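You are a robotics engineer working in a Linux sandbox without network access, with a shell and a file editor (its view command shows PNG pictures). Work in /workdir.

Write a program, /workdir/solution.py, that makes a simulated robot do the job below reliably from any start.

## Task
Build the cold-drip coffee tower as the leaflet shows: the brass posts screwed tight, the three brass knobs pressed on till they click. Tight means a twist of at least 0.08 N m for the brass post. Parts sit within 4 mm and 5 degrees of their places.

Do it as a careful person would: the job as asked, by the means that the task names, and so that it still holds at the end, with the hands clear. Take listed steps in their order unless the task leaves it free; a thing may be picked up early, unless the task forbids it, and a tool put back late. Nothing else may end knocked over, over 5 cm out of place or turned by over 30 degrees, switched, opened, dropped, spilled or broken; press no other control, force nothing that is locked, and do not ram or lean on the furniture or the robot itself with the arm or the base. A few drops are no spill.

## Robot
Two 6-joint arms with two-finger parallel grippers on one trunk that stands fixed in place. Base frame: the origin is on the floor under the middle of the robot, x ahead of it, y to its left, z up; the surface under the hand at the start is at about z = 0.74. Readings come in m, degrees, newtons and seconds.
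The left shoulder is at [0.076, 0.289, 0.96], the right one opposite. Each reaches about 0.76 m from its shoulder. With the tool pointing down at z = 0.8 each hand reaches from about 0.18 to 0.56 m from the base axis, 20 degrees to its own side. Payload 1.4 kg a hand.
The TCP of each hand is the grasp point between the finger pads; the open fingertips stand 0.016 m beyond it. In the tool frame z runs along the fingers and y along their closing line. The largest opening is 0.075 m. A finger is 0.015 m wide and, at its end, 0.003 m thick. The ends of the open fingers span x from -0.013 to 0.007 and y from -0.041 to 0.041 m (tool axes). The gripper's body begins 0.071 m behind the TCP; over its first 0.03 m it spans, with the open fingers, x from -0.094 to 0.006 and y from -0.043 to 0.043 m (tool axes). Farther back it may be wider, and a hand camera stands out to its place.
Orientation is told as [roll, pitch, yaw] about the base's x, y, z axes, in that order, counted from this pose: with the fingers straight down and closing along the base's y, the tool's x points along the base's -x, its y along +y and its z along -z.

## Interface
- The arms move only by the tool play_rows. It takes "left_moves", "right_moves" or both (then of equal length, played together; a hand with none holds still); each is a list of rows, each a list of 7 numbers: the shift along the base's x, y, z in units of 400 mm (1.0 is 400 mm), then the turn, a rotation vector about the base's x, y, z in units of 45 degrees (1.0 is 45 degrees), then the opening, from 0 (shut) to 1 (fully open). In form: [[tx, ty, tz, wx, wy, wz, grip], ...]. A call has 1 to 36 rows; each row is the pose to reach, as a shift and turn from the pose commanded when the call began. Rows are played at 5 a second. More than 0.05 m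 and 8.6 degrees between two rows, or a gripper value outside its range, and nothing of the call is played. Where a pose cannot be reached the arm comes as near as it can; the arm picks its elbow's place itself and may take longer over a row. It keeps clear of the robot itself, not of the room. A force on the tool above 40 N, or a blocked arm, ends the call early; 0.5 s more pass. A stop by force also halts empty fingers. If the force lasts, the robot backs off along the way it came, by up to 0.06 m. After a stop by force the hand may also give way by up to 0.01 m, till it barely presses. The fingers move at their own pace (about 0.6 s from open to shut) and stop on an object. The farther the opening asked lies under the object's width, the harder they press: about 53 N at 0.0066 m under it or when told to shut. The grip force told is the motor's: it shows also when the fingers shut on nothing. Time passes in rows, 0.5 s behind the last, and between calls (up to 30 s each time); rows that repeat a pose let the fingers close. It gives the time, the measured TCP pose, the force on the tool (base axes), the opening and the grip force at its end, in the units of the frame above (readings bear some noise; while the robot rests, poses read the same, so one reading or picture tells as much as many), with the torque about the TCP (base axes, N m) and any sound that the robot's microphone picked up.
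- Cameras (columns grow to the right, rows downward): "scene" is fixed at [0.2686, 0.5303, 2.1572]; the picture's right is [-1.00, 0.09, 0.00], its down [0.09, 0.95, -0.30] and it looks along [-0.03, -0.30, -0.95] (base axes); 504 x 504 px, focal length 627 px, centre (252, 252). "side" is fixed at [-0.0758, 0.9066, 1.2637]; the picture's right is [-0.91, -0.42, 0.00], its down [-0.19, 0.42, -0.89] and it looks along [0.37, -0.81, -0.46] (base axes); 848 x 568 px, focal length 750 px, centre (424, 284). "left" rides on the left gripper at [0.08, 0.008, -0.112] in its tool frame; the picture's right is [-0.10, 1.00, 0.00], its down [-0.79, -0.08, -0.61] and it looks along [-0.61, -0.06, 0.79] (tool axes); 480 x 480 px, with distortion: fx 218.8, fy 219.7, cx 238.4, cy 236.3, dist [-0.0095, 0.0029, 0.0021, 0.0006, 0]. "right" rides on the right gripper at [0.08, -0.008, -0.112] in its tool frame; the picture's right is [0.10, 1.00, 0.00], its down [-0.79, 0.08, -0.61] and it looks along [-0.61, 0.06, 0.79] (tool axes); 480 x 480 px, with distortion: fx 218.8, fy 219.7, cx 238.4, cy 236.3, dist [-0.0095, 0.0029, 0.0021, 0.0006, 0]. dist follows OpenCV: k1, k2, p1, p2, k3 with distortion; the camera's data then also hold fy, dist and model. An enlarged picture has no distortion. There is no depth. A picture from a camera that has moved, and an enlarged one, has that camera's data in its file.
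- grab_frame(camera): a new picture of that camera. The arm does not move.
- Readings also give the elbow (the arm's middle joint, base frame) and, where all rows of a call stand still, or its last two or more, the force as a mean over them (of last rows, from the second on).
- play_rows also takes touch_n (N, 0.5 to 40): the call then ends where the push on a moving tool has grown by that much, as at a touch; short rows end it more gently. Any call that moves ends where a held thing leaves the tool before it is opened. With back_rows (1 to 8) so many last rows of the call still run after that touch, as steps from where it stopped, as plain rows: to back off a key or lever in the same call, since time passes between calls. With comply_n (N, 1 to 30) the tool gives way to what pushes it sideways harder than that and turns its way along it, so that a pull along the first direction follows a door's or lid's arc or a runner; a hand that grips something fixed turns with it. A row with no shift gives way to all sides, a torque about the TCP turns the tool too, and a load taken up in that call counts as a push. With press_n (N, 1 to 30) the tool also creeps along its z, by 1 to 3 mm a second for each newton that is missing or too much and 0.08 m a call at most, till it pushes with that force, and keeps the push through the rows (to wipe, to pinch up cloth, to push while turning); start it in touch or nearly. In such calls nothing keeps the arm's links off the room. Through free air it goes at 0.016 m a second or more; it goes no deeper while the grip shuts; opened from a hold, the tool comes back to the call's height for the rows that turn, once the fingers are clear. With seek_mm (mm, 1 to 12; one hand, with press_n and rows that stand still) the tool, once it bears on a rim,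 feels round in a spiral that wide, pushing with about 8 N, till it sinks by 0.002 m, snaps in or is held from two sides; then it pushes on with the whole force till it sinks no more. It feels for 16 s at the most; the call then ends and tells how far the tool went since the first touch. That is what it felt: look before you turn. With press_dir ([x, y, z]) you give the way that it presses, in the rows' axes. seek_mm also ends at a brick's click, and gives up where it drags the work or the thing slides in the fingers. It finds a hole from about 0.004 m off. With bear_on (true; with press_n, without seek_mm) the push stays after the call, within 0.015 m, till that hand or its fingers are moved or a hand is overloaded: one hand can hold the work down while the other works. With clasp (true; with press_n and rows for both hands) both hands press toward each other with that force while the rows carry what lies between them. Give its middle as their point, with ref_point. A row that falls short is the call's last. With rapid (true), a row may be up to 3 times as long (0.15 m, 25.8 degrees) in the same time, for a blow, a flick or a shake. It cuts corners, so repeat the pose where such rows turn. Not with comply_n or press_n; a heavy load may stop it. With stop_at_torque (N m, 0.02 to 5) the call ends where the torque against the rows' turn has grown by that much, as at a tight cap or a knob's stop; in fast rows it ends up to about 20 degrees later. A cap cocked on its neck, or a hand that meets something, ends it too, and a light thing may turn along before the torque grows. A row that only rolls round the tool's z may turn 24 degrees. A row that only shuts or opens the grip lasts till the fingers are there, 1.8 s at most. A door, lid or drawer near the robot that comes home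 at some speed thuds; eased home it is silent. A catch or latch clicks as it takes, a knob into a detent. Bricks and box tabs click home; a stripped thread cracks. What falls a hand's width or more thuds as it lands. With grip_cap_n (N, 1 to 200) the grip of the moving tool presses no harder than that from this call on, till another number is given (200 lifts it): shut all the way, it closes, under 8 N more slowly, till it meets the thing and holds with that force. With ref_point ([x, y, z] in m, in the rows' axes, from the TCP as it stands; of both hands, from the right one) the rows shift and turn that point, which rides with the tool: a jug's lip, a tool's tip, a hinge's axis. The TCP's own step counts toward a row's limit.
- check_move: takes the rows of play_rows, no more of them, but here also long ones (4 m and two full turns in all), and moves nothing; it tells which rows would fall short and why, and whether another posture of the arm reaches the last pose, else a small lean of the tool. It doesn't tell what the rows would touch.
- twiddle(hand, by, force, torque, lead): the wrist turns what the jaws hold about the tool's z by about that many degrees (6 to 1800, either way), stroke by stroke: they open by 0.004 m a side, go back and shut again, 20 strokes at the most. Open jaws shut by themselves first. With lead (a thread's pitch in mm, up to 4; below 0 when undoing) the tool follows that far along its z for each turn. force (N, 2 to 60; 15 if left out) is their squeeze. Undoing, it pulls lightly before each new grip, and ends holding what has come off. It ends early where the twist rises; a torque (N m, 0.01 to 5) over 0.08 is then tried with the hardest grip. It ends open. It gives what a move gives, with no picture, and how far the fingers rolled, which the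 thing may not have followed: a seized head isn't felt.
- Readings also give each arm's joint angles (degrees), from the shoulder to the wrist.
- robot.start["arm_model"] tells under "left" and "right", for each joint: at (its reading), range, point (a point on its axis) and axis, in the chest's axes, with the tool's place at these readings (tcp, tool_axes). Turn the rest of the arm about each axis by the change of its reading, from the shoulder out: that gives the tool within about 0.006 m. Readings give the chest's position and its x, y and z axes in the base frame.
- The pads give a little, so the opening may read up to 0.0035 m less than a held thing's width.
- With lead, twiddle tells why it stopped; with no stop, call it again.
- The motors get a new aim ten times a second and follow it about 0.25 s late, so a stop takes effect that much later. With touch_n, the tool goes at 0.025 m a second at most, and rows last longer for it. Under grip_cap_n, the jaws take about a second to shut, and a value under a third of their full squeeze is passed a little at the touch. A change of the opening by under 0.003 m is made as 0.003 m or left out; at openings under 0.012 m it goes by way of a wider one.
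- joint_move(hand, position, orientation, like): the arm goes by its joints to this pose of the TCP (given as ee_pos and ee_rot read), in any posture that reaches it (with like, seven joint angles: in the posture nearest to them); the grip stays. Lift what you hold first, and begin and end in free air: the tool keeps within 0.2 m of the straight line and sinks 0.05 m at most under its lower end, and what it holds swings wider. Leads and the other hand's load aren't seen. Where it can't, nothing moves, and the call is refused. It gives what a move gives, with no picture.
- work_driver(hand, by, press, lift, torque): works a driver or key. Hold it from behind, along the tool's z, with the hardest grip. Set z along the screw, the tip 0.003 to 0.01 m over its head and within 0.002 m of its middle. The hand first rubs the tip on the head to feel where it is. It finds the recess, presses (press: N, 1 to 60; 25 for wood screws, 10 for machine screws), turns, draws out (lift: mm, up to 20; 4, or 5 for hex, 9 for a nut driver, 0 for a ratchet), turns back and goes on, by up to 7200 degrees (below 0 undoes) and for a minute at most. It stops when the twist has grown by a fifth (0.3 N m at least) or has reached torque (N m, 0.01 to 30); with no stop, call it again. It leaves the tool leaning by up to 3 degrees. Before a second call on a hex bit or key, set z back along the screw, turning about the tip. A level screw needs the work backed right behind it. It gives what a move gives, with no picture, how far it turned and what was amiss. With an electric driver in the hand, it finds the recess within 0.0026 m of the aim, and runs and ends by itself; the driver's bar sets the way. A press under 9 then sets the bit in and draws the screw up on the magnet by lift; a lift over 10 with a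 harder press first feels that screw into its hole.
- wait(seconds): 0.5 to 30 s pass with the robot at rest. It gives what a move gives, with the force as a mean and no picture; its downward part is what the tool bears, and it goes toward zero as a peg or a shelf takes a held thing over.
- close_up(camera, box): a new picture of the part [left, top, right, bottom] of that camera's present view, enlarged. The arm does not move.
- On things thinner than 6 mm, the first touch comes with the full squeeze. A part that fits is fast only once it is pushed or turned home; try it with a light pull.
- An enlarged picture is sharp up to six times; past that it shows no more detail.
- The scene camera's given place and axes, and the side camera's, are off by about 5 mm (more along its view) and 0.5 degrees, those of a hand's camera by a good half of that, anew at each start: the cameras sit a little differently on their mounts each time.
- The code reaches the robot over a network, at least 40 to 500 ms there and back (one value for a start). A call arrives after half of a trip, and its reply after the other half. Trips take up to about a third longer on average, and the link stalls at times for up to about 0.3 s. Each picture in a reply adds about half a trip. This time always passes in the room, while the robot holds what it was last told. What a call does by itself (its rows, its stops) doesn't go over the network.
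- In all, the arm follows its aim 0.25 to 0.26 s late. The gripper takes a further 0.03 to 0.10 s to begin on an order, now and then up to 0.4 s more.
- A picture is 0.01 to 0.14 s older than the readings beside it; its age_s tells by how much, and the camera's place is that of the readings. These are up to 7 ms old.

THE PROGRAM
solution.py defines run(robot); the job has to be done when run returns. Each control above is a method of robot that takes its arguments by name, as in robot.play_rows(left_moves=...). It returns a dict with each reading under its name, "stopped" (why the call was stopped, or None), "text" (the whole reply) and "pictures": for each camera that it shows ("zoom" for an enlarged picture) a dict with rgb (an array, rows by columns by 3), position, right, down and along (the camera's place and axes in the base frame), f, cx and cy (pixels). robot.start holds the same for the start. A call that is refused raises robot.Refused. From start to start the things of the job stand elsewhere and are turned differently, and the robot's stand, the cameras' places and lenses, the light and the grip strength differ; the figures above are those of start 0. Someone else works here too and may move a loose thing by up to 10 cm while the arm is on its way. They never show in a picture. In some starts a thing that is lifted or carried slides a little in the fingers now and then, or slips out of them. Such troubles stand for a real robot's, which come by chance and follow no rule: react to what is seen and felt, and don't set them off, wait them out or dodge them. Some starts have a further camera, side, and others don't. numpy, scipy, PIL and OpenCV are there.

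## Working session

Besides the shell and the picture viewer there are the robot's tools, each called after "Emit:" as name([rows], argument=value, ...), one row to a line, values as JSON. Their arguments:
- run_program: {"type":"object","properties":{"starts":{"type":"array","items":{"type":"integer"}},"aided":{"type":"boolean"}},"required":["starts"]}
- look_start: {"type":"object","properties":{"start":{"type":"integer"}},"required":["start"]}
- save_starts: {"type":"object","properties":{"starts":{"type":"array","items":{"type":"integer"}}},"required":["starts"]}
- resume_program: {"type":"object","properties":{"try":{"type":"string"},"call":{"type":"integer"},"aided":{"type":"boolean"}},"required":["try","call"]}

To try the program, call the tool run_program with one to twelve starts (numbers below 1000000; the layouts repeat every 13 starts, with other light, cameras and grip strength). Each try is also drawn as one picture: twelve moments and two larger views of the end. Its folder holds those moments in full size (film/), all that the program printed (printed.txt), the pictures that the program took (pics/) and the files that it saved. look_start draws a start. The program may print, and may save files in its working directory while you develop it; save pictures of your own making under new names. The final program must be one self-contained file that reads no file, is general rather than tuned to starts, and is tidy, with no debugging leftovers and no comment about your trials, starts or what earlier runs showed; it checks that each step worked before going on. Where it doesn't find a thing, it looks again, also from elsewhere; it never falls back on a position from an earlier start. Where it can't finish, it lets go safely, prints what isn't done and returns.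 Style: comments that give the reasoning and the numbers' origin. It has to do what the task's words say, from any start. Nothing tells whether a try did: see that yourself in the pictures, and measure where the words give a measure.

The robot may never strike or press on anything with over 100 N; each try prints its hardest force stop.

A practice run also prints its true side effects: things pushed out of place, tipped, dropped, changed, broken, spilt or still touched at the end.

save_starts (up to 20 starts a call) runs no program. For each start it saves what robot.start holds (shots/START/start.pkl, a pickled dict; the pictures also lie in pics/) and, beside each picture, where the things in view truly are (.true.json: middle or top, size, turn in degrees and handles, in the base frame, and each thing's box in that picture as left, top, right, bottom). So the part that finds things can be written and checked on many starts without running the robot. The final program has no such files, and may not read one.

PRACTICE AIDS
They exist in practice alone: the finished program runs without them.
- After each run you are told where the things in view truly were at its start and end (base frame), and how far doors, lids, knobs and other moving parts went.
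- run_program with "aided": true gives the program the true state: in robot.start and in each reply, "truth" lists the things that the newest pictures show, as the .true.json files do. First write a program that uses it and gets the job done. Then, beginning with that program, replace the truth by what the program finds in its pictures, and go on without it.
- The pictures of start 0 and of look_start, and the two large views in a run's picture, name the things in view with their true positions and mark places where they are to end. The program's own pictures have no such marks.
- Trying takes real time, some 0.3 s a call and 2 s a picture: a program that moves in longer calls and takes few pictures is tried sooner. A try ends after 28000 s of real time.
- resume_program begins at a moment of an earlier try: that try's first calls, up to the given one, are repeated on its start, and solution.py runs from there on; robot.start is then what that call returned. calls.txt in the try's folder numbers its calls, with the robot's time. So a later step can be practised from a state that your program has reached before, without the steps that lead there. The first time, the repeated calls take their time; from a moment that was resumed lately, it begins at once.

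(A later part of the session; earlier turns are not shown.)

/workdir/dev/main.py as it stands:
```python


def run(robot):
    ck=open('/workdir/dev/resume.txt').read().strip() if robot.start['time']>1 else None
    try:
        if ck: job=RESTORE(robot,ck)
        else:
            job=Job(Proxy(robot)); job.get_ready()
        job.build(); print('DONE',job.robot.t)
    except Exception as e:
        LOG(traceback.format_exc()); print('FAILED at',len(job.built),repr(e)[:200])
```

View /workdir/pics/a.png

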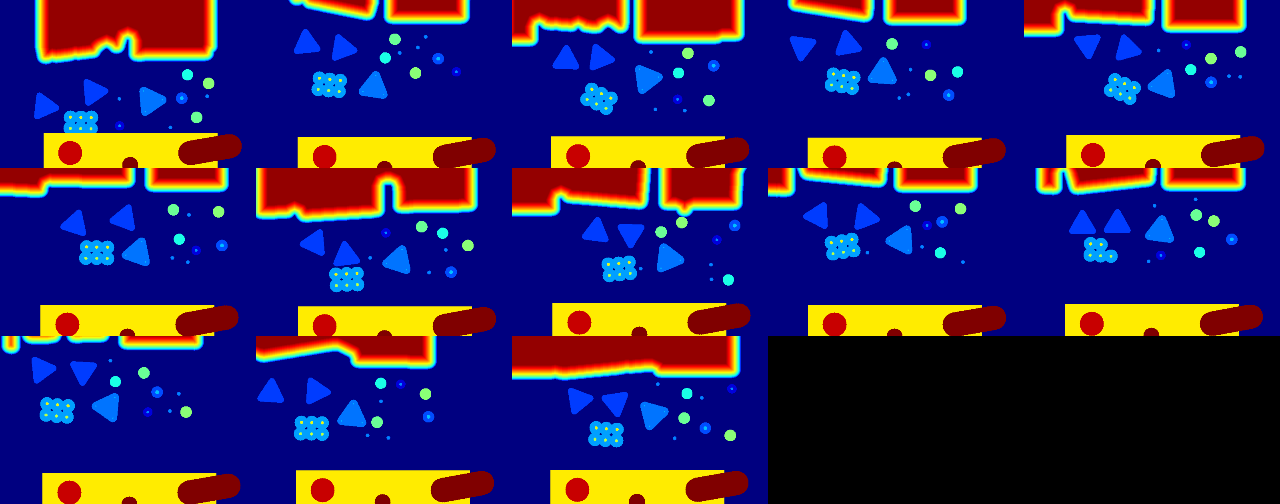

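```bash
cd /workdir; wc -l src/*.py dev/hook.py dev/main.py; cat mk.sh
```

```text
  105 src/a_geom.py
  207 src/b_shapes.py
  179 src/c_vision.py
  118 src/c_vsurvey.py
  242 src/d_arm.py
  135 src/e_room.py
  504 src/f_job.py
   66 dev/hook.py
   11 dev/main.py
 1567 total
#!/bin/bash
cd /workdir; cat src/[a-f]_*.py dev/hook.py ${1:-dev/main.py} > solution.py; python3 -c "import solution"
```

```bash
cd /workdir; cat src/a_geom.py src/b_shapes.py
```

```text
from itertools import combinations, product

import cv2
import numpy as np
from numpy.linalg import inv, norm
from scipy.optimize import least_squares
from scipy.spatial import ConvexHull
from scipy.spatial.transform import Rotation

MM = 0.001
DEG = np.pi / 180
UP = np.array([0.0, 0.0, 1.0])
DOWN = np.diag([-1.0, 1.0, -1.0])  # tool axes at roll = pitch = yaw = 0
TABLE = 0.74  # given; the hands' calibration absorbs what is left over


class Trouble(Exception):
    """A step did not work out."""


# --------------------------------------------------------------------- poses
# Poses are 4 x 4 matrices; most helpers also take whole arrays of them.

def rot(vector):
    vector = np.asarray(vector, float)
    if vector.ndim == 1:
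        return cv2.Rodrigues(vector)[0]
    return Rotation.from_rotvec(np.nan_to_num(vector).reshape(-1, 3)).as_matrix().reshape(*vector.shape, 3)


def rotvec(matrix):
    return Rotation.from_matrix(matrix).as_rotvec()


def pose(position=(0, 0, 0), rotation=np.eye(3)):
    T = np.zeros(np.broadcast_shapes(np.shape(position)[:-1], rotation.shape[:-2]) + (4, 4))
    T[..., :3, :3], T[..., :3, 3], T[..., 3, 3] = rotation, position, 1
    return T


def upright(position=(0, 0, 0), yaw=0.0):
    return pose(position, rot(np.multiply.outer(yaw, UP)))


def apply(T, points):
    points = np.asarray(points, float)
    return points @ T[..., :3, :3].swapaxes(-1, -2) + (T[..., :3, 3] if points.ndim == 1 else T[..., None, :3, 3])


def nudge(d):
    """The pose for a shift d[:3] and a turn d[3:]."""
    return pose(d[..., :3], rot(d[..., 3:]))


def offset(A, B):
    """Shift and turn from A to B in A's axes: B = A @ nudge(offset(A, B))."""
    D = inv(A) @ B
    return np.r_[D[:3, 3], rotvec(D[:3, :3])]


def raised(T, dz):
    return pose(np.multiply.outer(dz, UP)) @ T


def turned(T, centre, yaw):
    """T turned about the plumb line through `centre`."""
    return upright(centre, yaw) @ pose(-centre) @ T


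def yaw_of(T):
    return np.arctan2(T[1, 0] - T[0, 1], T[0, 0] + T[1, 1])


def lean_of(T):
    return np.arccos(np.clip(T[..., 2, 2], -1, 1))


def levelled(T, z=None):
    return upright((T[0, 3], T[1, 3], T[2, 3] if z is None else z), yaw_of(T))


def wrap(angle, period=2 * np.pi):
    return (angle + period / 2) % period - period / 2


def heading(yaw):
    return np.stack([np.cos(yaw), np.sin(yaw), 0 * yaw], -1)


def tool_pose(position, yaw, tilt):
    """Fingers pointing down and, by `tilt`, toward `yaw`; they close level."""
    return upright(position, yaw) @ pose(rotation=rot(np.multiply.outer(tilt, (0, -1, 0))) @ DOWN)


def unit(v):
    return v / (norm(v, axis=-1, keepdims=True) + 1e-12)


def apart(A, B):
    """Level distance between two poses."""
    return norm(A[:2, 3] - B[:2, 3])


def cross(a, b):
    return a[..., [1, 2, 0]] * b[..., [2, 0, 1]] - a[..., [2, 0, 1]] * b[..., [1, 2, 0]]

# -------------------------------------------------------------------- shapes
# All sizes are in mm and were measured on enlarged pictures of the kit.  A
# shape's origin is the middle of its underside.

CORNERS = 60 * MM * np.array([heading(a * DEG) for a in (0, 120, 240)])
BASE_TOP, BRASS_BODY, BLACK_BODY, SHELF = 18 * MM, 90 * MM, 72 * MM, 10 * MM
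RACK_TOP = 14 * MM


def circle(r, z, count):
    """Points of a level circle and their tangents."""
    a = (np.arange(count) + 0.5) * 2 * np.pi / count
    c, s = np.cos(a), np.sin(a)
    return np.c_[r * c, r * s, np.full(count, z)], np.c_[-s, c, 0 * a]


def segment(a, b, count):
    t = (np.arange(count)[:, None] + 0.5) / count
    return a + (b - a) * t, np.tile(unit(b - a), (count, 1))


def triangle(r):
    """Outline and outward normals of a plate whose corners have radius r."""
    points, normals = [], []
    for k in range(3):
        arc = np.array([heading((120 * k + a) * DEG) for a in np.linspace(-55, 55, 12)])
        side = np.tile(heading((120 * k + 60) * DEG), (30, 1))
        points += [CORNERS[k] + r * arc, segment(CORNERS[k], CORNERS[(k + 1) % 3], 30)[0] + r * side]
        normals += [arc, side]
    return np.vstack(points), np.vstack(normals)


def solid(points):
    """The bounding planes of a convex body."""
    return np.unique(ConvexHull(points).equations.round(7), axis=0)


class Shape:
    """The edges a thing shows in a picture and the solids that hide edges."""

    def __init__(self):
        self.lines, self.walls, self.plates, self.solids = [], [], [], []

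    def rim(self, r, z, weight=1.0, at=(0, 0, 0)):
        points, tangents = circle(r * MM, z * MM, int(np.clip(3 * r, 16, 72)))
        self.lines.append((points + at, tangents, weight))
        return self

    def wall(self, r0, z0, r1, z1, weight=1.0, at=(0, 0, 0), opaque=True):
        """A cylinder or cone; its outline depends on where it is seen from."""
        r0, z0, r1, z1 = MM * np.array([r0, z0, r1, z1])
        if weight:
            self.walls.append((np.array(at, float), r0, z0, r1, z1, weight))
        if opaque:
            self.solids.append(solid(np.vstack([circle(r0, z0, 16)[0], circle(r1, z1, 16)[0]]) + at))
        return self

    def plate(self, r, thickness, bevel, foot):
        """A triangular plate; `foot` weighs its lower edge, which a shadow may blur."""
        points, normals = triangle((r - bevel) * MM)
        low, high = bevel * MM, (thickness - bevel) * MM
        self.plates.append((points, normals, low, high, bevel * MM, foot))
        core = triangle((r - bevel / 2) * MM)[0][::3]
        self.solids.append(solid(np.vstack([core + low / 2 * UP, core + (high + low / 2) * UP])))
        return self

    def add(self, other, at):
        """Take in another shape, shifted to `at`."""
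        self.lines += [(p + at, d, w) for p, d, w in other.lines]
        self.walls += [(w[0] + at, *w[1:]) for w in other.walls]
        self.plates += [(p[0] + at, *p[1:]) for p in other.plates]
        self.solids += [np.c_[s[:, :3], s[:, 3] - s[:, :3] @ at] for s in other.solids]
        return self

    def edges(self, eye):
        """Points, tangents and weights of all edges as seen from `eye`."""
        found = [(p, d, np.full(len(p), w)) for p, d, w in self.lines]
        for at, r0, z0, r1, z1, weight in self.walls:
            e = eye - at
            cos = (r0 + (r1 - r0) / (z1 - z0) * (e[2] - z0)) / (np.hypot(e[0], e[1]) + 1e-9)
            for sign in (-1, 1) if abs(cos) < 0.98 else ():
                out = heading(np.arctan2(e[1], e[0]) + sign * np.arccos(cos))
                p, d = segment(at + r0 * out + z0 * UP, at + r1 * out + z1 * UP,
                               max(2, int((z1 - z0) / (2 * MM) + 0.25)))
                found.append((p, d, np.full(len(p), weight)))
        for points, normals, low, high, bevel, foot in self.plates:
            tangents = np.c_[-normals[:, 1], normals[:, 0], normals[:, 2]]
            for z, sign, weight in ((high, 1, 1.0), (low, -1, foot)):
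                sight = eye - points - z * UP
                out, up = unit(np.c_[(sight * normals).sum(1), sight[:, 2]]).T
                grazing = normals * abs(up)[:, None] + sign * abs(out)[:, None] * UP
                keep = sign * out * up < 0
                found.append(((points + z * UP + bevel * grazing)[keep], tangents[keep],
                              np.full(keep.sum(), weight)))
        return [np.concatenate(column) for column in zip(*found)]


def base_shape(studs=(0, 1, 2)):
    shape = Shape().plate(21.85, 18, 2, foot=0.05).rim(33.57, 22.95).rim(30, 22.95)
    for k in studs:
        shape.wall(2.95, 19, 2.95, 27, 2, at=CORNERS[k]).rim(1.9, 29, 0.3, at=CORNERS[k])
    return shape


def shelf_shape(hole):
    shape = Shape().plate(15, 10, 0.1, foot=0.3).rim(hole, 10)
    for corner in CORNERS:
        shape.rim(3.55, 10, at=corner)
    return shape


def post_shape(body, pin):
    return (Shape().wall(7.41, 0, 7.41, body).rim(7.46, 0).rim(7.5, body)
            .wall(2.96, body, 2.96, body + pin - 2).wall(2.96, body + pin - 2, 1.7, body + pin)
            .rim(1.7, body + pin, 0.3))


def knob_shape():
    return (Shape().rim(8.95, 0).wall(8.88, 0, 8.88, 13.7).wall(8.88, 13.7, 7.5, 17.1).wall(7.5, 17.1, 4, 19.6)
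            .rim(7.5, 17.1, 0.5).rim(4, 19.6, 0.5))


def carafe_shape():
    shape = Shape().wall(29, 2, 29, 46, 0.7, opaque=False).rim(28.5, 0.5, 0.3)
    return shape.wall(26.8, 50.3, 22.5, 63.3, 1.5).rim(26.8, 50.3).rim(22.5, 63.3).rim(22.9, 69, 0.5)


def cup_shape():
    shape = Shape().wall(28, 18, 28, 48, opaque=False).rim(28, 48).rim(26, 48, 0.5)
    shape.wall(25.6, 20, 25.6, 36, 0.5).rim(25.6, 36).rim(28, 18, 0.5)
    return shape.wall(22, 2, 22, 18, 0.5).rim(21, 0, 0.3)


def screen_shape():
    shape = Shape().wall(23.6, 0, 23.6, 2, 0).rim(23.6, 2).wall(4, 2, 4, 11, 0.5)
    return shape.wall(6.5, 11, 6.5, 20.5).rim(6.2, 20.7, 0.5).rim(6.5, 11, 0.5)


def tank_shape():
    shape = Shape().wall(29, 18, 29, 78, opaque=False).rim(29, 78).rim(27, 78, 0.5)
    return shape.rim(29, 18, 0.5).wall(17.2, 3, 17.2, 18, 0.5).rim(17.2, 3, 0.3)


def lid_shape():
    shape = Shape().wall(29, 7, 29, 11.6).rim(29, 7, 0.5).rim(28.7, 11.9).wall(24, 0, 26, 7, 0.3)
    return shape.rim(24, 0, 0.2).wall(6, 12, 6, 20, 0).wall(9, 20, 9, 29.3, 0.5).rim(8.7, 29.7, 0.5)


class Kind:
    """A kind of part: its shape, the cylinder round it, and the colour that
    level rings (r, z) on it show."""

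    def __init__(self, name, shape, radius, height, colour, rings, count=1):
        self.name, self.shape, self.count, self.colour = name, shape, count, colour
        self.radius, self.height = radius * MM, height * MM
        self.probes = np.vstack([circle(r * MM, z * MM, 16 // len(rings))[0] for r, z in rings])
        self.floor = TABLE + RACK_TOP * ("post" in name)  # what it stands on at the start
        self.plate = bool(shape.plates)
        self.bulk = Shape().wall(radius, 0, radius, height, 0) if name in ("carafe", "cup", "tank") else shape


# Colours as logarithms against the table's: brightness, red over green and
# green over blue; each with its spread under different lights.
DARK_WOOD, PALE_WOOD = ((-0.6, 0.08, -0.02), (0.3, 0.09, 0.18)), ((0.13, -0.04, 0), (0.2, 0.06, 0.1))
BRASS, BLACK = ((-0.45, 0.15, 1.3), (0.5, 0.15, 0.55)), ((-1.5, 0, 0.1), (0.55, 0.2, 0.35))
COFFEE, LEATHER = ((-1.03, 0.11, 0), (0.25, 0.1, 0.18)), ((-0.35, 0.05, 0.14), (0.22, 0.12, 0.2))
STEEL, BLUE = ((0.1, -0.22, -0.3), (0.45, 0.08, 0.12)), ((-0.49, -0.46, -0.36), (0.35, 0.18, 0.22))
BARE = (0, 0, 0), (0.4, 0.07, 0.12)

# The plainest to tell come first; what they cover is not searched again.
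KIT = {kind.name: kind for kind in (
    Kind("base", base_shape(), 82, 29, DARK_WOOD, [(40, 18), (20, 18)]),
    Kind("dark shelf", shelf_shape(23), 75, 10, DARK_WOOD, [(36, 10)]),
    Kind("pale shelf", shelf_shape(18), 75, 10, PALE_WOOD, [(32, 10)]),
    Kind("tank", tank_shape(), 29, 78, BLUE, [(18, 35), (18, 60)]),
    Kind("cup", cup_shape(), 28, 48, COFFEE, [(13, 36)]),
    Kind("lid", lid_shape(), 29, 30, DARK_WOOD, [(19, 12)]),
    Kind("screen", screen_shape(), 24, 21, STEEL, [(16, 2)]),
    Kind("brass post", post_shape(89.9, 22), 7.5, 112, BRASS, [(3, z) for z in (15, 38, 60, 82)], 3),
    Kind("black post", post_shape(71.9, 18), 7.5, 90, BLACK, [(3, z) for z in (12, 30, 48, 65)], 3),
    Kind("carafe", carafe_shape(), 29, 69, LEATHER, [(24.5, 56)]),
    Kind("knob", knob_shape(), 9, 20, BRASS, [(4, 7), (4, 13)], 3))}

# A finger in tool axes, as its camera shows it: at each z, the x of the pad's
# far edge and the finger's thickness.  The near edge runs at x = 6.2.
FINGER = MM * np.array([(14.2, -5.75, 2.3), (6.2, -13.5, 4.0), (-6.8, -22.9, 6.0),
                        (-18.8, -30.3, 9.8), (-30.8, -38.0, 15.1), (-48.0, -58.0, 24.0), (-60.0, -94.0, 31.0)])


def finger_shape(width):
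    shape = Shape()
    z, far, thick = FINGER[:-1].T
    for side in (-1, 1):
        inner = np.c_[far, np.full(len(z), side * width / 2), z]
        outer = np.c_[np.full(len(z), 6.2 * MM), side * (width / 2 + thick), z]
        tip = np.array([(4.5 * MM, side * (width / 2 + y * MM), 17.2 * MM) for y in (0.5, 2.5)])
        for line in (inner, outer):
            shape.lines += [(*segment(a, b, 5), 1.0) for a, b in zip(line[:4], line[1:5])]
        shape.lines.append((*segment(*tip, 3), 3.0))
        across = np.array([0, 1, 0])
        shape.solids.append(solid(np.vstack([tip, inner, outer, inner + (outer - inner) * across,
                                             outer + (inner - outer) * across])))
    body = [(x, y, z) for x in (-0.094, 0.008) for y in (-0.07, 0.07) for z in (-0.2, -0.052)]
    shape.solids.append(solid(np.array(body)))
    return shape
```

```bash
cd /workdir; cat src/f_job.py
```

```text
# ------------------------------------------------------------------- the job

class Handling:
    """How a kind is held and where it goes.  In mm: its width between the pads,
    the opening to come with, the fingertips' heights over its underside, the
    height of its seat over the table, and how far above that it first meets the
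    tower.  In N: the grip and its weight."""

    def __init__(self, width, opening, tips, seat, entry, grip, weight):
        self.width, self.opening, self.seat, self.entry = MM * np.array([width, opening, seat, entry])
        self.tips, self.grip, self.weight = MM * np.array(tips), grip, weight
        self.release = self.width + 9 * MM


# Glass and thin plastic get a gentle grip, metal and wood the full one.
HANDLING = {KIT[name]: Handling(*figures) for name, figures in {
    "brass post": (15, 30, (52, 66), 18, 11, 200, 1.4),
    "carafe": (58, 73, (33,), 18, 5, 28, 0.7),
    "dark shelf": (22, 38, (2,), 108, 22, 200, 0.4),
    "cup": (56, 73, (30,), 100, 18, 28, 0.5),
    "screen": (13, 27, (7,), 136, 12, 200, 0.2),
    "black post": (15, 30, (36, 50), 118, 12, 200, 0.5),
    "pale shelf": (27, 42, (2,), 190, 18, 200, 0.4),
    "knob": (18, 33, (3,), 200, 8, 200, 0.3),
    "tank": (58, 73, (52,), 182, 16, 28, 0.5),
    "lid": (18, 33, (16,), 253, 7, 200, 0.2)}.items()}
BASE, BRASS_POST, KNOB = KIT["base"], KIT["brass post"], KIT["knob"]
PAD = MM * np.array([-2, 0, 8])  # where the pads hold a part's axis, in tool axes
TILTS = DEG * np.arange(-22.5, 61, 7.5)
YAWS, CORNER_TURNS = DEG * np.arange(0, 360, 10), DEG * np.arange(0, 360, 120)


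class Part:
    def __init__(self, kind, T):
        self.kind, self.T = kind, T


def outline(kind, T, margin=0.0):
    """Points round a part."""
    return apply(T, np.vstack([circle(kind.radius + margin, z, 16)[0] for z in (-margin, kind.height + margin)]))


def grasps(kind, tilt, tip):
    """Tool poses in the part's axes, in families whose members are alike by its symmetry."""
    lowest = max(apply(tool_pose((0, 0, 0), 0.0, tilt), finger_points(0) - PAD)[:, 2].min() * -1, 0)
    up = (tip + lowest) * UP
    if not kind.plate:
        return [tool_pose(up, YAWS, tilt) @ pose(-PAD)]
    # One finger goes into the shelf's hole, the other onto the middle of a side (45 mm out).
    sides = DEG * np.array([60, 180, 300])
    web = (45 * MM - HANDLING[kind].width / 2) * heading(sides) + up
    return [tool_pose(web, sides + way, tilt) @ pose(-PAD) for way in (90 * DEG, -90 * DEG)]


def rise_of(kind, tip):
    """How far the hand must go up for its fingertips to pass over the part."""
    return max(kind.height - tip, 0.01) + 0.015


class Job:
    def __init__(self, robot):
        self.robot = robot
        self.arms = [Arm(robot, "left"), Arm(robot, "right")]
        self.base = None  # the tower's pose
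        self.built = [(BASE, np.zeros(3))]  # kinds and their places in the tower
        self.loose = []
        self.stands = np.full(CELLS, TABLE)
        self.rack = []  # where posts stood
        self.shift = np.zeros(3)  # of the robot in the scene camera's reckoning, which all poses share
        self.area = None  # bounds of what is surely table
        self.held = None  # (part, its pose in tool axes)

    # What stands where

    def things(self, without=None):
        tower = [] if self.base is None else [(kind, self.base @ pose(at)) for kind, at in self.built]
        return tower + [(part.kind, part.T) for part in self.loose if part is not without]

    def room(self, arm, without=None):
        ground = self.stands.astype(np.float32)

        def column(a, b, radius, top):
            patch = np.zeros(CELLS, np.float32)
            ends = (tuple(int(k) for k in cell(np.asarray(p) + self.shift)[::-1]) for p in (a, b))
            np.maximum(ground, cv2.line(patch, *ends, top, round(2 * radius / CELL)), out=ground)
        # The robot's platform and mast, measured in pictures; the shoulder; the parked other arm.
        (x, right), (_, left) = (cell(self.shift + (0.16, y, 0)) for y in (-0.435, 0.435))
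        ground[:x, right:left] = 0.865
        other = self.arms[arm is self.arms[0]]
        column((0, 0, 0), (0, 0, 0), 0.04, 2.0)
        column(arm.shoulder, arm.shoulder, 0.06, 1.0)
        column(other.shoulder, self.parking(other)[:3, 3], 0.06, 2.0)
        for spot in self.rack:
            column(spot - self.shift, spot - self.shift, 0.034, TABLE + RACK_TOP + 0.01)
        return Room(ground, self.things(without))

    def tower_shape(self):
        shape = Shape()
        for kind, at in self.built:
            shape.add(kind.shape, at)
        return shape

    # Getting about

    def parking(self, arm):
        """Out to the side, clear of the other arm and of the scene camera's view."""
        side = np.sign(arm.shoulder[1]) * 80 * DEG
        return tool_pose(arm.shoulder + 0.2 * heading(side) + 0.99 * UP, side, 0.0)

    def park(self, arm):
        if norm(arm.tool()[:3, 3] - self.parking(arm)[:3, 3]) > 0.05:
            self.travel(arm, self.parking(arm), alone=False)

    def travel(self, arm, goal, opening=None, alone=True):
        """Go to a pose over and round what stands in the way."""
        if alone:
            self.park(self.arms[arm is self.arms[0]])
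        q, slack = arm.solve(goal)
        part, H = self.held if self.held and alone else (None, None)
        load = np.zeros((0, 3)) if part is None else outline(part.kind, H)
        way, gap = self.room(arm, part).route(arm, q, max(arm.width, opening or 0), load)
        LOG('travel', arm.side, goal[:3, 3] * 1e3, 'gap', gap * 1e3, 'slack', slack / DEG)
        if slack < -DEG or gap < 0:
            raise Trouble(f"the {arm.side} hand has no clear way to {goal[:3, 3].round(2)}")
        path = [arm.q]
        for q in way:
            # Each leg starts and ends gently, as the soft joints would cut a fast corner.
            length = max(norm(arm.tool(q)[:3, 3] - arm.tool(path[-1])[:3, 3]) / 0.03, abs(q - path[-1]).max() / (6 * DEG))
            if length > 0.01:
                share = (1 - np.cos(np.linspace(0, np.pi, 4 + int(1.2 * length))[1:])) / 2
                path += list(path[-1] + np.outer(share, q - path[-1]))
        if len(path) > 1 and not arm.trace(path[1:], opening):
            raise Trouble(f"the {arm.side} arm stopped: {arm.reply['stopped']}")

    # Looking round

    def scene_sights(self):
        """Enlarged pictures of the table, each with the patches to search in it."""
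        for arm in self.arms:
            self.park(arm)
        lens, sights = View(self.robot.start["pictures"]["scene"]), []
        for patches in PATCHES.reshape(2, 2, 4, 2, 3).swapaxes(1, 2).reshape(8, 4, 3):
            points = apply(inv(lens.pose), patches.mean(0) + box((-180, 180), (-180, 180), (0, 100), (2, 2, 2)))
            patches = patches[lens.uncovered(apply(inv(lens.pose), patches))]
            if len(patches):
                reply = self.robot.close_up(camera="scene", box=frame(lens, points))
                sights.append((View(reply["pictures"]["zoom"]), patches))
        return sights

    def hand_sights(self, arm):
        """The same from two high poses of a hand, for its half of the table."""
        sights, side = [], np.sign(arm.shoulder[1])
        patches = PATCHES[side * PATCHES[:, 1] > -0.1]
        outer = side * patches[:, 1] > 0.3
        for bearing, group in ((25 * side * DEG, patches[outer]), (-35 * side * DEG, patches[~outer])):
            self.travel(arm, tool_pose(arm.shoulder + 0.28 * heading(bearing) + 1.09 * UP, bearing, 28 * DEG), FULL)
            for patch in group:
                sights.append((arm.look(patch + box((-100, 100), (-100, 100), (0, 90), (2, 2, 2))), patch[None]))
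        self.park(arm)
        return sights

    def sort_out(self, cameras, wanted):
        """Bring the wanted kinds' places up to date from the cameras' sights."""
        self.loose = [part for part in self.loose if part.kind not in wanted]
        taken = self.things()
        trials = [trial for sights in cameras for trial in detect(sights, wanted, taken)]
        for kind, T in choose(trials, wanted, taken, 0.33):
            LOG('found', kind.name, T[:3, 3] * 1e3, [(round(t[0], 2), t[3].pose[2, 3] < 1.3) for t in trials if t[1] is T])
            if kind is BASE:
                self.base = T
            else:
                self.loose.append(Part(kind, T))

    def lacking(self):
        """How many of each kind are not in the tower yet."""
        counts = {kind: kind.count - sum(other is kind for other, _ in self.built) for kind in KIT.values()}
        return {kind: count for kind, count in counts.items() if count}

    def calibrate(self, arm):
        """Learn the arm's errors from pictures of the base, taken in postures that differ widely."""
        sightings, fingers, room = [], None, self.room(arm)
        for yaw, tilt, distance in ((0, 15, 0.27), (-50, 5, 0.24), (50, 5, 0.24), (25, 32, 0.22), (-25, 32, 0.3),
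                                    (0, 0, 0.2), (-65, 20, 0.22), (65, 20, 0.22), (0, 45, 0.24)):
            # The base shows 23 degrees above the picture's middle, clear of the fingers.
            more, back = (grid.ravel() for grid in np.mgrid[0:31:10, 0:0.17:0.02])
            camera = tool_pose(self.base[:3, 3], arm.bearing(self.base[:3, 3]) + yaw * DEG, (tilt + more) * DEG)
            camera = camera @ pose(rotation=arm.mount[:3, :3]) @ pose(np.outer(distance + back, (0, 0.39, -0.92)))
            tools = camera @ inv(arm.mount)
            q, slack = arm.solve(tools)
            good = (slack > 3 * DEG) & (room.clearance(arm, q, FULL) > 0.025) & (tools[:, 2, 3] > 0.87)
            if not good.any():
                continue
            self.travel(arm, tools[good.argmax()], FULL)
            if fingers is None:
                view, shape = arm.look(apply(arm.tool(), [(0, -0.06, 0.02), (0, 0.06, -0.03)])), finger_shape(arm.width)
                view.cover, shape.solids = [], []
                fingers = view.find(shape, inv(arm.mount), 8 * MM, np.repeat([3 * MM, 0.2 * DEG], 3))
            doubt = 1.0 if len(sightings) < 3 else 0.3
            view = arm.look(outline(BASE, self.base, 0.04 * doubt))
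            fit = view.find(BASE.shape, inv(view.pose) @ self.base, 0.05 * doubt,
                            doubt * np.repeat([0.015, 3 * DEG], 3), self.cover(view, tower=False), count=5)
            if fit.score > 0.55:
                sightings.append((arm.q + arm.play, fit, self.base))
                misfit = arm.calibrate(sightings, fingers)
        if len(sightings) < 4:
            raise Trouble(f"the {arm.side} hand's camera does not find the base")
        LOG('calibrated', arm.side, misfit, arm.errors[:3] * 1e3, arm.errors[3:9] / DEG, arm.errors[9:15] * U6, arm.errors[15:])
        q = np.array([sighting[0] for sighting in sightings])
        return (arm.tool(q) - arm.chain(q)[0])[:, :3, 3].mean(0)

    def get_ready(self):
        for arm in self.arms:
            arm.jump(arm.solve(self.parking(arm))[0])
        scene = self.scene_sights()
        self.sort_out([scene], {BASE: 1, **self.lacking()})
        if self.base is None:
            raise Trouble("the base is not to be seen")
        # The readings are right on average, so their mean error is the scene camera's.
        self.shift = np.mean([self.calibrate(arm) for arm in self.arms], axis=0) * (1, 1, 0)
        cameras = [self.scene_sights(), *map(self.hand_sights, self.arms)]
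        self.stands = stand_heights(cameras)
        self.sort_out(cameras, self.lacking())
        self.rack = [part.T[:3, 3] for part in self.loose if part.kind.floor > TABLE]
        self.area = ConvexHull([T[:2, 3] for _, T in self.things()]).equations
        DUMP(self, 'cams', [[(v.rgb, v.focal, v.centre, v.pose, p) for v, p in c] for c in cameras])

    def cover(self, view, without=None, tower=True):
        """The things that may hide others in a picture, in camera axes."""
        things = self.things(without)[0 if tower else len(self.built):]
        return [(kind.bulk, inv(view.pose) @ T) for kind, T in things if apart(T, view.pose) < 0.4]

    def locate(self, arm, part, reach=0.012):
        """A loose part's pose as the hand's camera sees it now, or None."""
        view, kind = arm.look(outline(part.kind, part.T, reach)), part.kind
        cover = self.cover(view, part)
        fit = view.find(kind.shape, inv(view.pose) @ part.T, reach, leeway_of(kind, reach, 1.5 * MM), cover)
        SNAP(view, [(kind.shape, fit.T, cover)], f'locate {kind.name} {fit.score:.2f}')
        LOG('locate', kind.name, round(fit.score, 2), fit.count, offset(part.T, view.pose @ fit.T) * U6)
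        return levelled(view.pose @ fit.T) if fit.score > 0.35 else None

    def sight_tower(self, arm, at, others=()):
        """Fit the tower, and the held part with it, in one picture round the height `at`."""
        points = apply(self.base, np.vstack([circle(0.08, z, 12)[0] for z in (at[2] - 0.02, at[2] + 0.02)]))
        if self.held:
            part, H = self.held
            points = np.vstack([points, outline(part.kind, arm.tool() @ H)])
        view = arm.look(points)
        cover, shape = self.cover(view, self.held and part, tower=False), self.tower_shape()
        cover += [(kind.bulk, inv(view.pose) @ T) for kind, T in others]
        shown = []
        if self.held:
            kind = part.kind
            leeway = np.array([2 * MM, 2 * MM, 1.5 * MM, 0.7 * DEG, 0.7 * DEG, 1.5 * DEG if kind.plate else 1e-4])
            fit = view.find(kind.shape, inv(arm.mount) @ H, 6 * MM, leeway)
            LOG('  held', kind.name, round(fit.score, 2), fit.count, offset(H, arm.mount @ fit.T) * U6)
            self.held = part, arm.mount @ fit.T
            cover.append((kind.bulk, fit.T))
            shown.append((kind.shape, fit.T, ()))
        fit = view.find(shape, inv(view.pose) @ self.base, 8 * MM, leeway_of(BASE, 5 * MM, lean=0.4 * DEG), cover)
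        SNAP(view, [(shape, fit.T, cover)] + shown, f'tower {fit.score:.2f}')
        LOG('  tower', round(fit.score, 2), fit.count, offset(self.base, view.pose @ fit.T) * U6)
        if fit.score < 0.35:
            raise Trouble("the tower is not where it was")
        self.base = levelled(view.pose @ fit.T, TABLE)
        return view, view.pose @ fit.T

    # Planning

    def approach(self, kind, tip):
        """How far above its seat a part is brought in; the carafe comes down between the posts."""
        return 0.13 if kind.name == "carafe" else max(HANDLING[kind].entry + 0.02, rise_of(kind, tip))

    def options(self, part):
        """All ways to take a part: (cost, arm, room, fingertips' height, family of grasps, its easiest)."""
        kind, handling, found = part.kind, HANDLING[part.kind], []
        for arm in self.arms:
            room = self.room(arm, part)
            for tilt, tip in product(TILTS, handling.tips):
                for family in grasps(kind, tilt, tip):
                    cost = room.ease(arm, part.T @ family, rise_of(kind, tip), handling.opening, part.T[2, 3])
                    cost += (tilt / (45 * DEG) - 0.3) ** 2
                    found.append((cost.min(), arm, room, tip, family, family[cost.argmin()]))
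        return found

    def plan(self, part, seat):
        """The easiest way to bring a part toward `seat`: (cost, arm, grasp in the part's
        axes, fingertips' height, a spot to put it down and take it anew, or None)."""
        kind, handling, options = part.kind, HANDLING[part.kind], self.options(part)
        support = seat[2, 3] + handling.entry * (not kind.plate)
        puts = [room.ease(arm, seat @ family, self.approach(kind, tip), handling.release, support).min()
                for _, arm, room, tip, family, _ in options]
        plans = [(take + put, arm, grasp, tip, None) for (take, arm, _, tip, _, grasp), put in zip(options, puts)]
        if min(plan[0] for plan in plans) > 2 and len(spots := self.free_spots(part)):
            there = [room.ease(arm, spots[:, None] @ family, rise_of(kind, tip), handling.opening, TABLE).min(1)
                     if min(take, put) < 4 else np.full(len(spots), np.inf)
                     for (take, arm, room, tip, family, _), put in zip(options, puts)]
            onward = np.min([cost + put for cost, put in zip(there, puts)], axis=0) + 1.5  # for the extra handling
            plans += [(take + min(cost + onward), arm, grasp, tip, spots[np.argmin(cost + onward)])
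                      for (take, arm, _, tip, _, grasp), cost in zip(options, there)]
        return min(plans, key=lambda plan: plan[0])

    def free_spots(self, part):
        """Poses on bare table, well apart, amid the places where the parts stood."""
        grid = cell_points(5).reshape(-1, 3)
        grid = grid[(grid[:, :2] @ self.area[:, :2].T + self.area[:, 2]).max(1) < -part.kind.radius / 2]
        bare = np.uint8(self.room(self.arms[0], part).heights < TABLE + MM)
        free = CELL * cv2.distanceTransform(bare, cv2.DIST_L2, 3)[cell(grid)] - part.kind.radius
        spots = []
        while len(spots) < 14 and free.max() > 0.015:
            spots.append(grid[free.argmax()])
            free[norm(grid - spots[-1], axis=1) < 0.06] = 0
        return upright(np.reshape(spots, (-1, 3)), yaw_of(part.T))

    # Handling

    def pick(self, part, seat):
        kind, handling = part.kind, HANDLING[part.kind]
        for _ in range(4):
            cost, *how = self.plan(part, seat)
            if cost == np.inf:
                raise Trouble(f"no grasp of the {kind.name} suits both its places")
            arm, grasp, tip, spot = how
            LOG('PICK', kind.name, arm.side, 'cost %.2f tilt %.0f tip %.0f' % (cost, lean_of(grasp @ pose(rotation=DOWN)) / DEG, tip * 1e3), part.T[:3, 3] * 1e3)
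            rise = rise_of(kind, tip)
            self.travel(arm, raised(part.T @ grasp, rise), handling.opening)
            T = self.locate(arm, part)
            if T is None:
                self.park(arm)
                self.sort_out([self.scene_sights(), *map(self.hand_sights, self.arms)], self.lacking())
                raise Trouble(f"the {kind.name} is not where it was")
            moved, part.T = apart(T, part.T), levelled(T, part.T[2, 3])
            if moved < 8 * MM:
                break
        goal = T @ grasp
        arm.settle(raised(goal, rise), PAD, 1.5 * MM, tries=3)
        arm.move(goal, 0.06)
        LOG('  settle', arm.settle(goal, PAD, 1.0 * MM, height=0.7, tries=6) * 1e3)
        arm.grip(0, grip_cap_n=handling.grip)
        STATUS(arm, '  gripped')
        if abs(arm.width - handling.width) > 5 * MM:
            raise Trouble(f"the fingers did not get the {kind.name}")
        # The closing pads bring the part to their middle.
        H = inv(arm.tool()) @ T
        H[1, 3] = inv(grasp)[1, 3]
        self.held, arm.load = (part, H), handling.weight
        arm.move(raised(arm.tool(), rise), 0.05)
        STATUS(arm, '  lifted')
        return arm, tip, spot

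    def set_down(self, arm, tip, spot):
        part, H = self.held
        kind = part.kind
        spots = spot @ upright(yaw=CORNER_TURNS if kind.plate else YAWS)
        cost = self.room(arm, part).ease(arm, spots @ inv(H), rise_of(kind, tip), HANDLING[kind].release, TABLE)
        part.T = spots[cost.argmin()]
        self.travel(arm, raised(part.T @ inv(H), rise_of(kind, tip)))
        arm.move(raised(part.T @ inv(H), 5 * MM), 0.06)
        arm.move(raised(part.T @ inv(H), -4 * MM), 0.02)
        self.let_go(arm, tip)

    def insert(self, arm, tip, at):
        """Bring the held part to its place `at` in the tower."""
        part, H = self.held
        kind, handling = part.kind, HANDLING[part.kind]
        turns = CORNER_TURNS if kind.plate else YAWS
        seats = self.base @ upright(at, turns)
        cost = self.room(arm, part).ease(arm, seats @ inv(H), self.approach(kind, tip), handling.release,
                                         seats[0, 2, 3] + handling.entry * (not kind.plate))
        if cost.min() == np.inf:
            raise Trouble(f"the {kind.name} cannot be set in as it is held")
        seat = upright(at, turns[cost.argmin()])
        self.travel(arm, raised(self.base @ seat @ inv(H), self.approach(kind, tip)))
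        if kind.name == "carafe":
            self.sight_tower(arm, at + 0.1 * UP)
        arm.move(raised(self.base @ seat @ inv(self.held[1]), handling.entry + 7 * MM), 0.06)
        for k, (out, side) in enumerate(((0, 0), (0, 0), (1, 0), (-1, 0), (0, 1), (0, -1), (2, 0), (-2, 0), (1, 1), (-1, -1), (1, -1), (-1, 1))):
            _, tower = self.sight_tower(arm, at)
            H = self.held[1]
            goal = tower @ seat @ inv(H)
            ahead = yaw_of(goal @ pose(rotation=DOWN))
            aim = pose(1.4 * MM * (out * heading(ahead) + side * heading(ahead + 90 * DEG))) @ goal
            # The last millimetres go by the shoulder alone: one joint cannot stray from its arc.
            arc = arm.jacobian(arm.q, H[:3, 3])[:3, 1]
            e = arm.settle(pose(2.5 * MM * arc / arc[2]) @ raised(aim, handling.entry), H[:3, 3], lever=0.06 if kind.plate else 0.005)

            def over():
                return (apply(arm.tool(), H[:3, 3]) - apply(goal, H[:3, 3]))
            before = over()
            arm.trace([arm.q + np.eye(6)[1] * s * (handling.entry - 5 * MM - before[2]) / arc[2] for s in (0.4, 0.7, 1)])
            mid = over()
            if over()[2] < handling.entry - 2.5 * MM:
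                arm.move(raised(goal, -1.5 * MM), 0.04)
            LOG(f'  try {k} settle {e * 1e3:.1f} before', before * 1e3, 'dip', mid * 1e3, 'end', over() * 1e3)
            STATUS(arm, '   ')
            if over()[2] < min(handling.entry - 3 * MM, {BRASS_POST: 6.5 * MM, KNOB: 5 * MM}.get(kind, 3 * MM)):
                return goal
            arm.move(raised(goal, handling.entry + 5 * MM), 0.04)
        raise Trouble(f"the {kind.name} does not go in")

    def press(self, arm, goal):
        q = arm.q
        for push in (8, 14, 20, 26, 32):
            arm.trace([q] * 2, push=push)
            STATUS(arm, f'  push {push} z {(arm.tool()[2, 3] - goal[2, 3]) * 1e3:.1f}')
            if "click" in arm.reply["text"]:
                break

    def let_go(self, arm, tip):
        part, _ = self.held
        arm.load, self.held = 0.0, None
        arm.grip(HANDLING[part.kind].release)
        arm.move(raised(arm.tool(), rise_of(part.kind, tip)), 0.06)

    def inspect(self, arm, kind, at):
        """The part's pose in the tower as the hand's camera sees it."""
        view, tower = self.sight_tower(arm, at + kind.height / 2 * UP, [(kind, self.base @ pose(at))])
        cover = [(self.tower_shape(), inv(view.pose) @ tower)]
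        fit = view.find(kind.shape, inv(view.pose) @ tower @ pose(at), 8 * MM, leeway_of(kind, 2 * MM, 3 * MM, 2 * DEG), cover)
        SNAP(view, [(kind.shape, fit.T, cover)], f'inspect {fit.score:.2f}')
        LOG('INSPECT', kind.name, round(fit.score, 2), fit.count, offset(tower @ pose(at), view.pose @ fit.T) * U6)

    def tighten(self, part, at):
        """Screw a standing brass post down, clockwise, stroke by stroke."""
        opening, options = HANDLING[BRASS_POST].opening, []
        for arm in self.arms:
            room, post = self.room(arm, part), levelled(self.base @ pose(at))
            post = upright(post[:3, 3], arm.bearing(post[:3, 3]) + np.pi)
            for tilt in TILTS:
                family = grasps(BRASS_POST, tilt, 0.062)[0]
                easy = room.ease(arm, post @ family, 0.065, opening, TABLE) < 2
                runs = np.flatnonzero(np.diff(np.r_[0, easy, 0])).reshape(-1, 2)
                options += [(min(b - a, 19) - 8 * abs(tilt - 10 * DEG) + (arm is self.last), arm, tilt, yaw_of(post) + YAWS[[b - 1, a]])
                            for a, b in runs if b - a > 3]
        if not options:
            raise Trouble("neither hand can turn the brass post")
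        _, arm, tilt, (first, last) = max(options, key=lambda option: option[0])
        LOG('TIGHTEN', arm.side, tilt / DEG, (first - last) / DEG)
        grasp, total = grasps(BRASS_POST, tilt, 0.062)[0][0], 0.0

        def at_post(tower, yaw):
            return upright(apply(tower, at + 2 * MM * UP), yaw) @ grasp
        self.travel(arm, raised(at_post(self.base, first), 0.065), opening)
        _, tower = self.sight_tower(arm, at + 0.03 * UP, [(BRASS_POST, self.base @ pose(at))])
        arm.settle(raised(at_post(tower, first), 0.065), PAD, 1.5 * MM, tries=3)
        arm.move(at_post(tower, first), 0.06)
        steps = np.linspace(0, last - first, 2 + int((first - last) / (7.5 * DEG)))[1:]
        tight = False
        while total < 2400 * DEG:
            _, tower = self.sight_tower(arm, at + 0.03 * UP, [(BRASS_POST, self.base @ pose(at))])
            arm.settle(at_post(tower, first), PAD, 1.0 * MM, tries=5)
            arm.grip(0, grip_cap_n=30)
            start, centre = arm.tool(), apply(arm.tool(), PAD)
            path = arm.solve(raised(turned(start, centre, steps), steps / (2 * np.pi) * MM))[0]
            arm.trace(path, push=1.0)
            total += first - last
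            STATUS(arm, f'  stroke {total / DEG:.0f} lag {(arm.command - arm.q) / DEG}')
            if arm.moment[2] > 0.13 or total > 1300 * DEG:
                arm.send([arm.command], grip_cap_n=45)
                arm.trace(arm.solve(turned(arm.tool(), centre, DEG * np.array([-2, -4])))[0], push=1.0)
                STATUS(arm, f'  proof lag {(arm.command - arm.q) / DEG}')
                tight = arm.moment[2] > 0.18
            arm.grip(opening)
            if tight:
                break
            arm.trace(arm.solve(at_post(tower, np.linspace(last, first, 2 + len(steps) // 2)[1:]))[0], rapid=True)
        arm.move(raised(arm.tool(), 0.065), 0.06)
        if not tight:
            raise Trouble("the brass post does not get tight")
        return arm

    def fit_part(self, kind, at):
        seat = self.base @ pose(at)
        parts = [part for part in self.loose if part.kind is kind]
        if not parts:
            raise Trouble(f"no {kind.name} is to be seen")
        part = min(parts, key=lambda part: self.plan(part, seat)[0])
        arm, tip, spot = self.pick(part, seat)
        while spot is not None:
            self.set_down(arm, tip, spot)
            arm, tip, spot = self.pick(part, seat)
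        goal = self.insert(arm, tip, at)
        if kind is KNOB:
            self.press(arm, goal)
        self.let_go(arm, tip)
        part.T, self.last = self.base @ pose(at), arm
        if kind is BRASS_POST:
            self.inspect(arm, kind, at)
            arm = self.tighten(part, at)
        self.loose.remove(part)
        self.inspect(arm, kind, at)
        self.built.append((kind, at))

    def build(self):
        for kind, handling in HANDLING.items():
            while kind in self.lacking():
                CHECKPOINT(self, f'{len(self.built):02d}')
                places = (CORNERS if kind.count > 1 else np.zeros((1, 3))) + handling.seat * UP
                places = [at for at in places if not any(other is kind and norm(at - used) < MM for other, used in self.built)]
                # The far corner first, so that the hand need not reach over a finished one.
                self.fit_part(kind, max(places, key=lambda at: apply(self.base, at)[0]))
        for arm in self.arms:
            self.park(arm)
```

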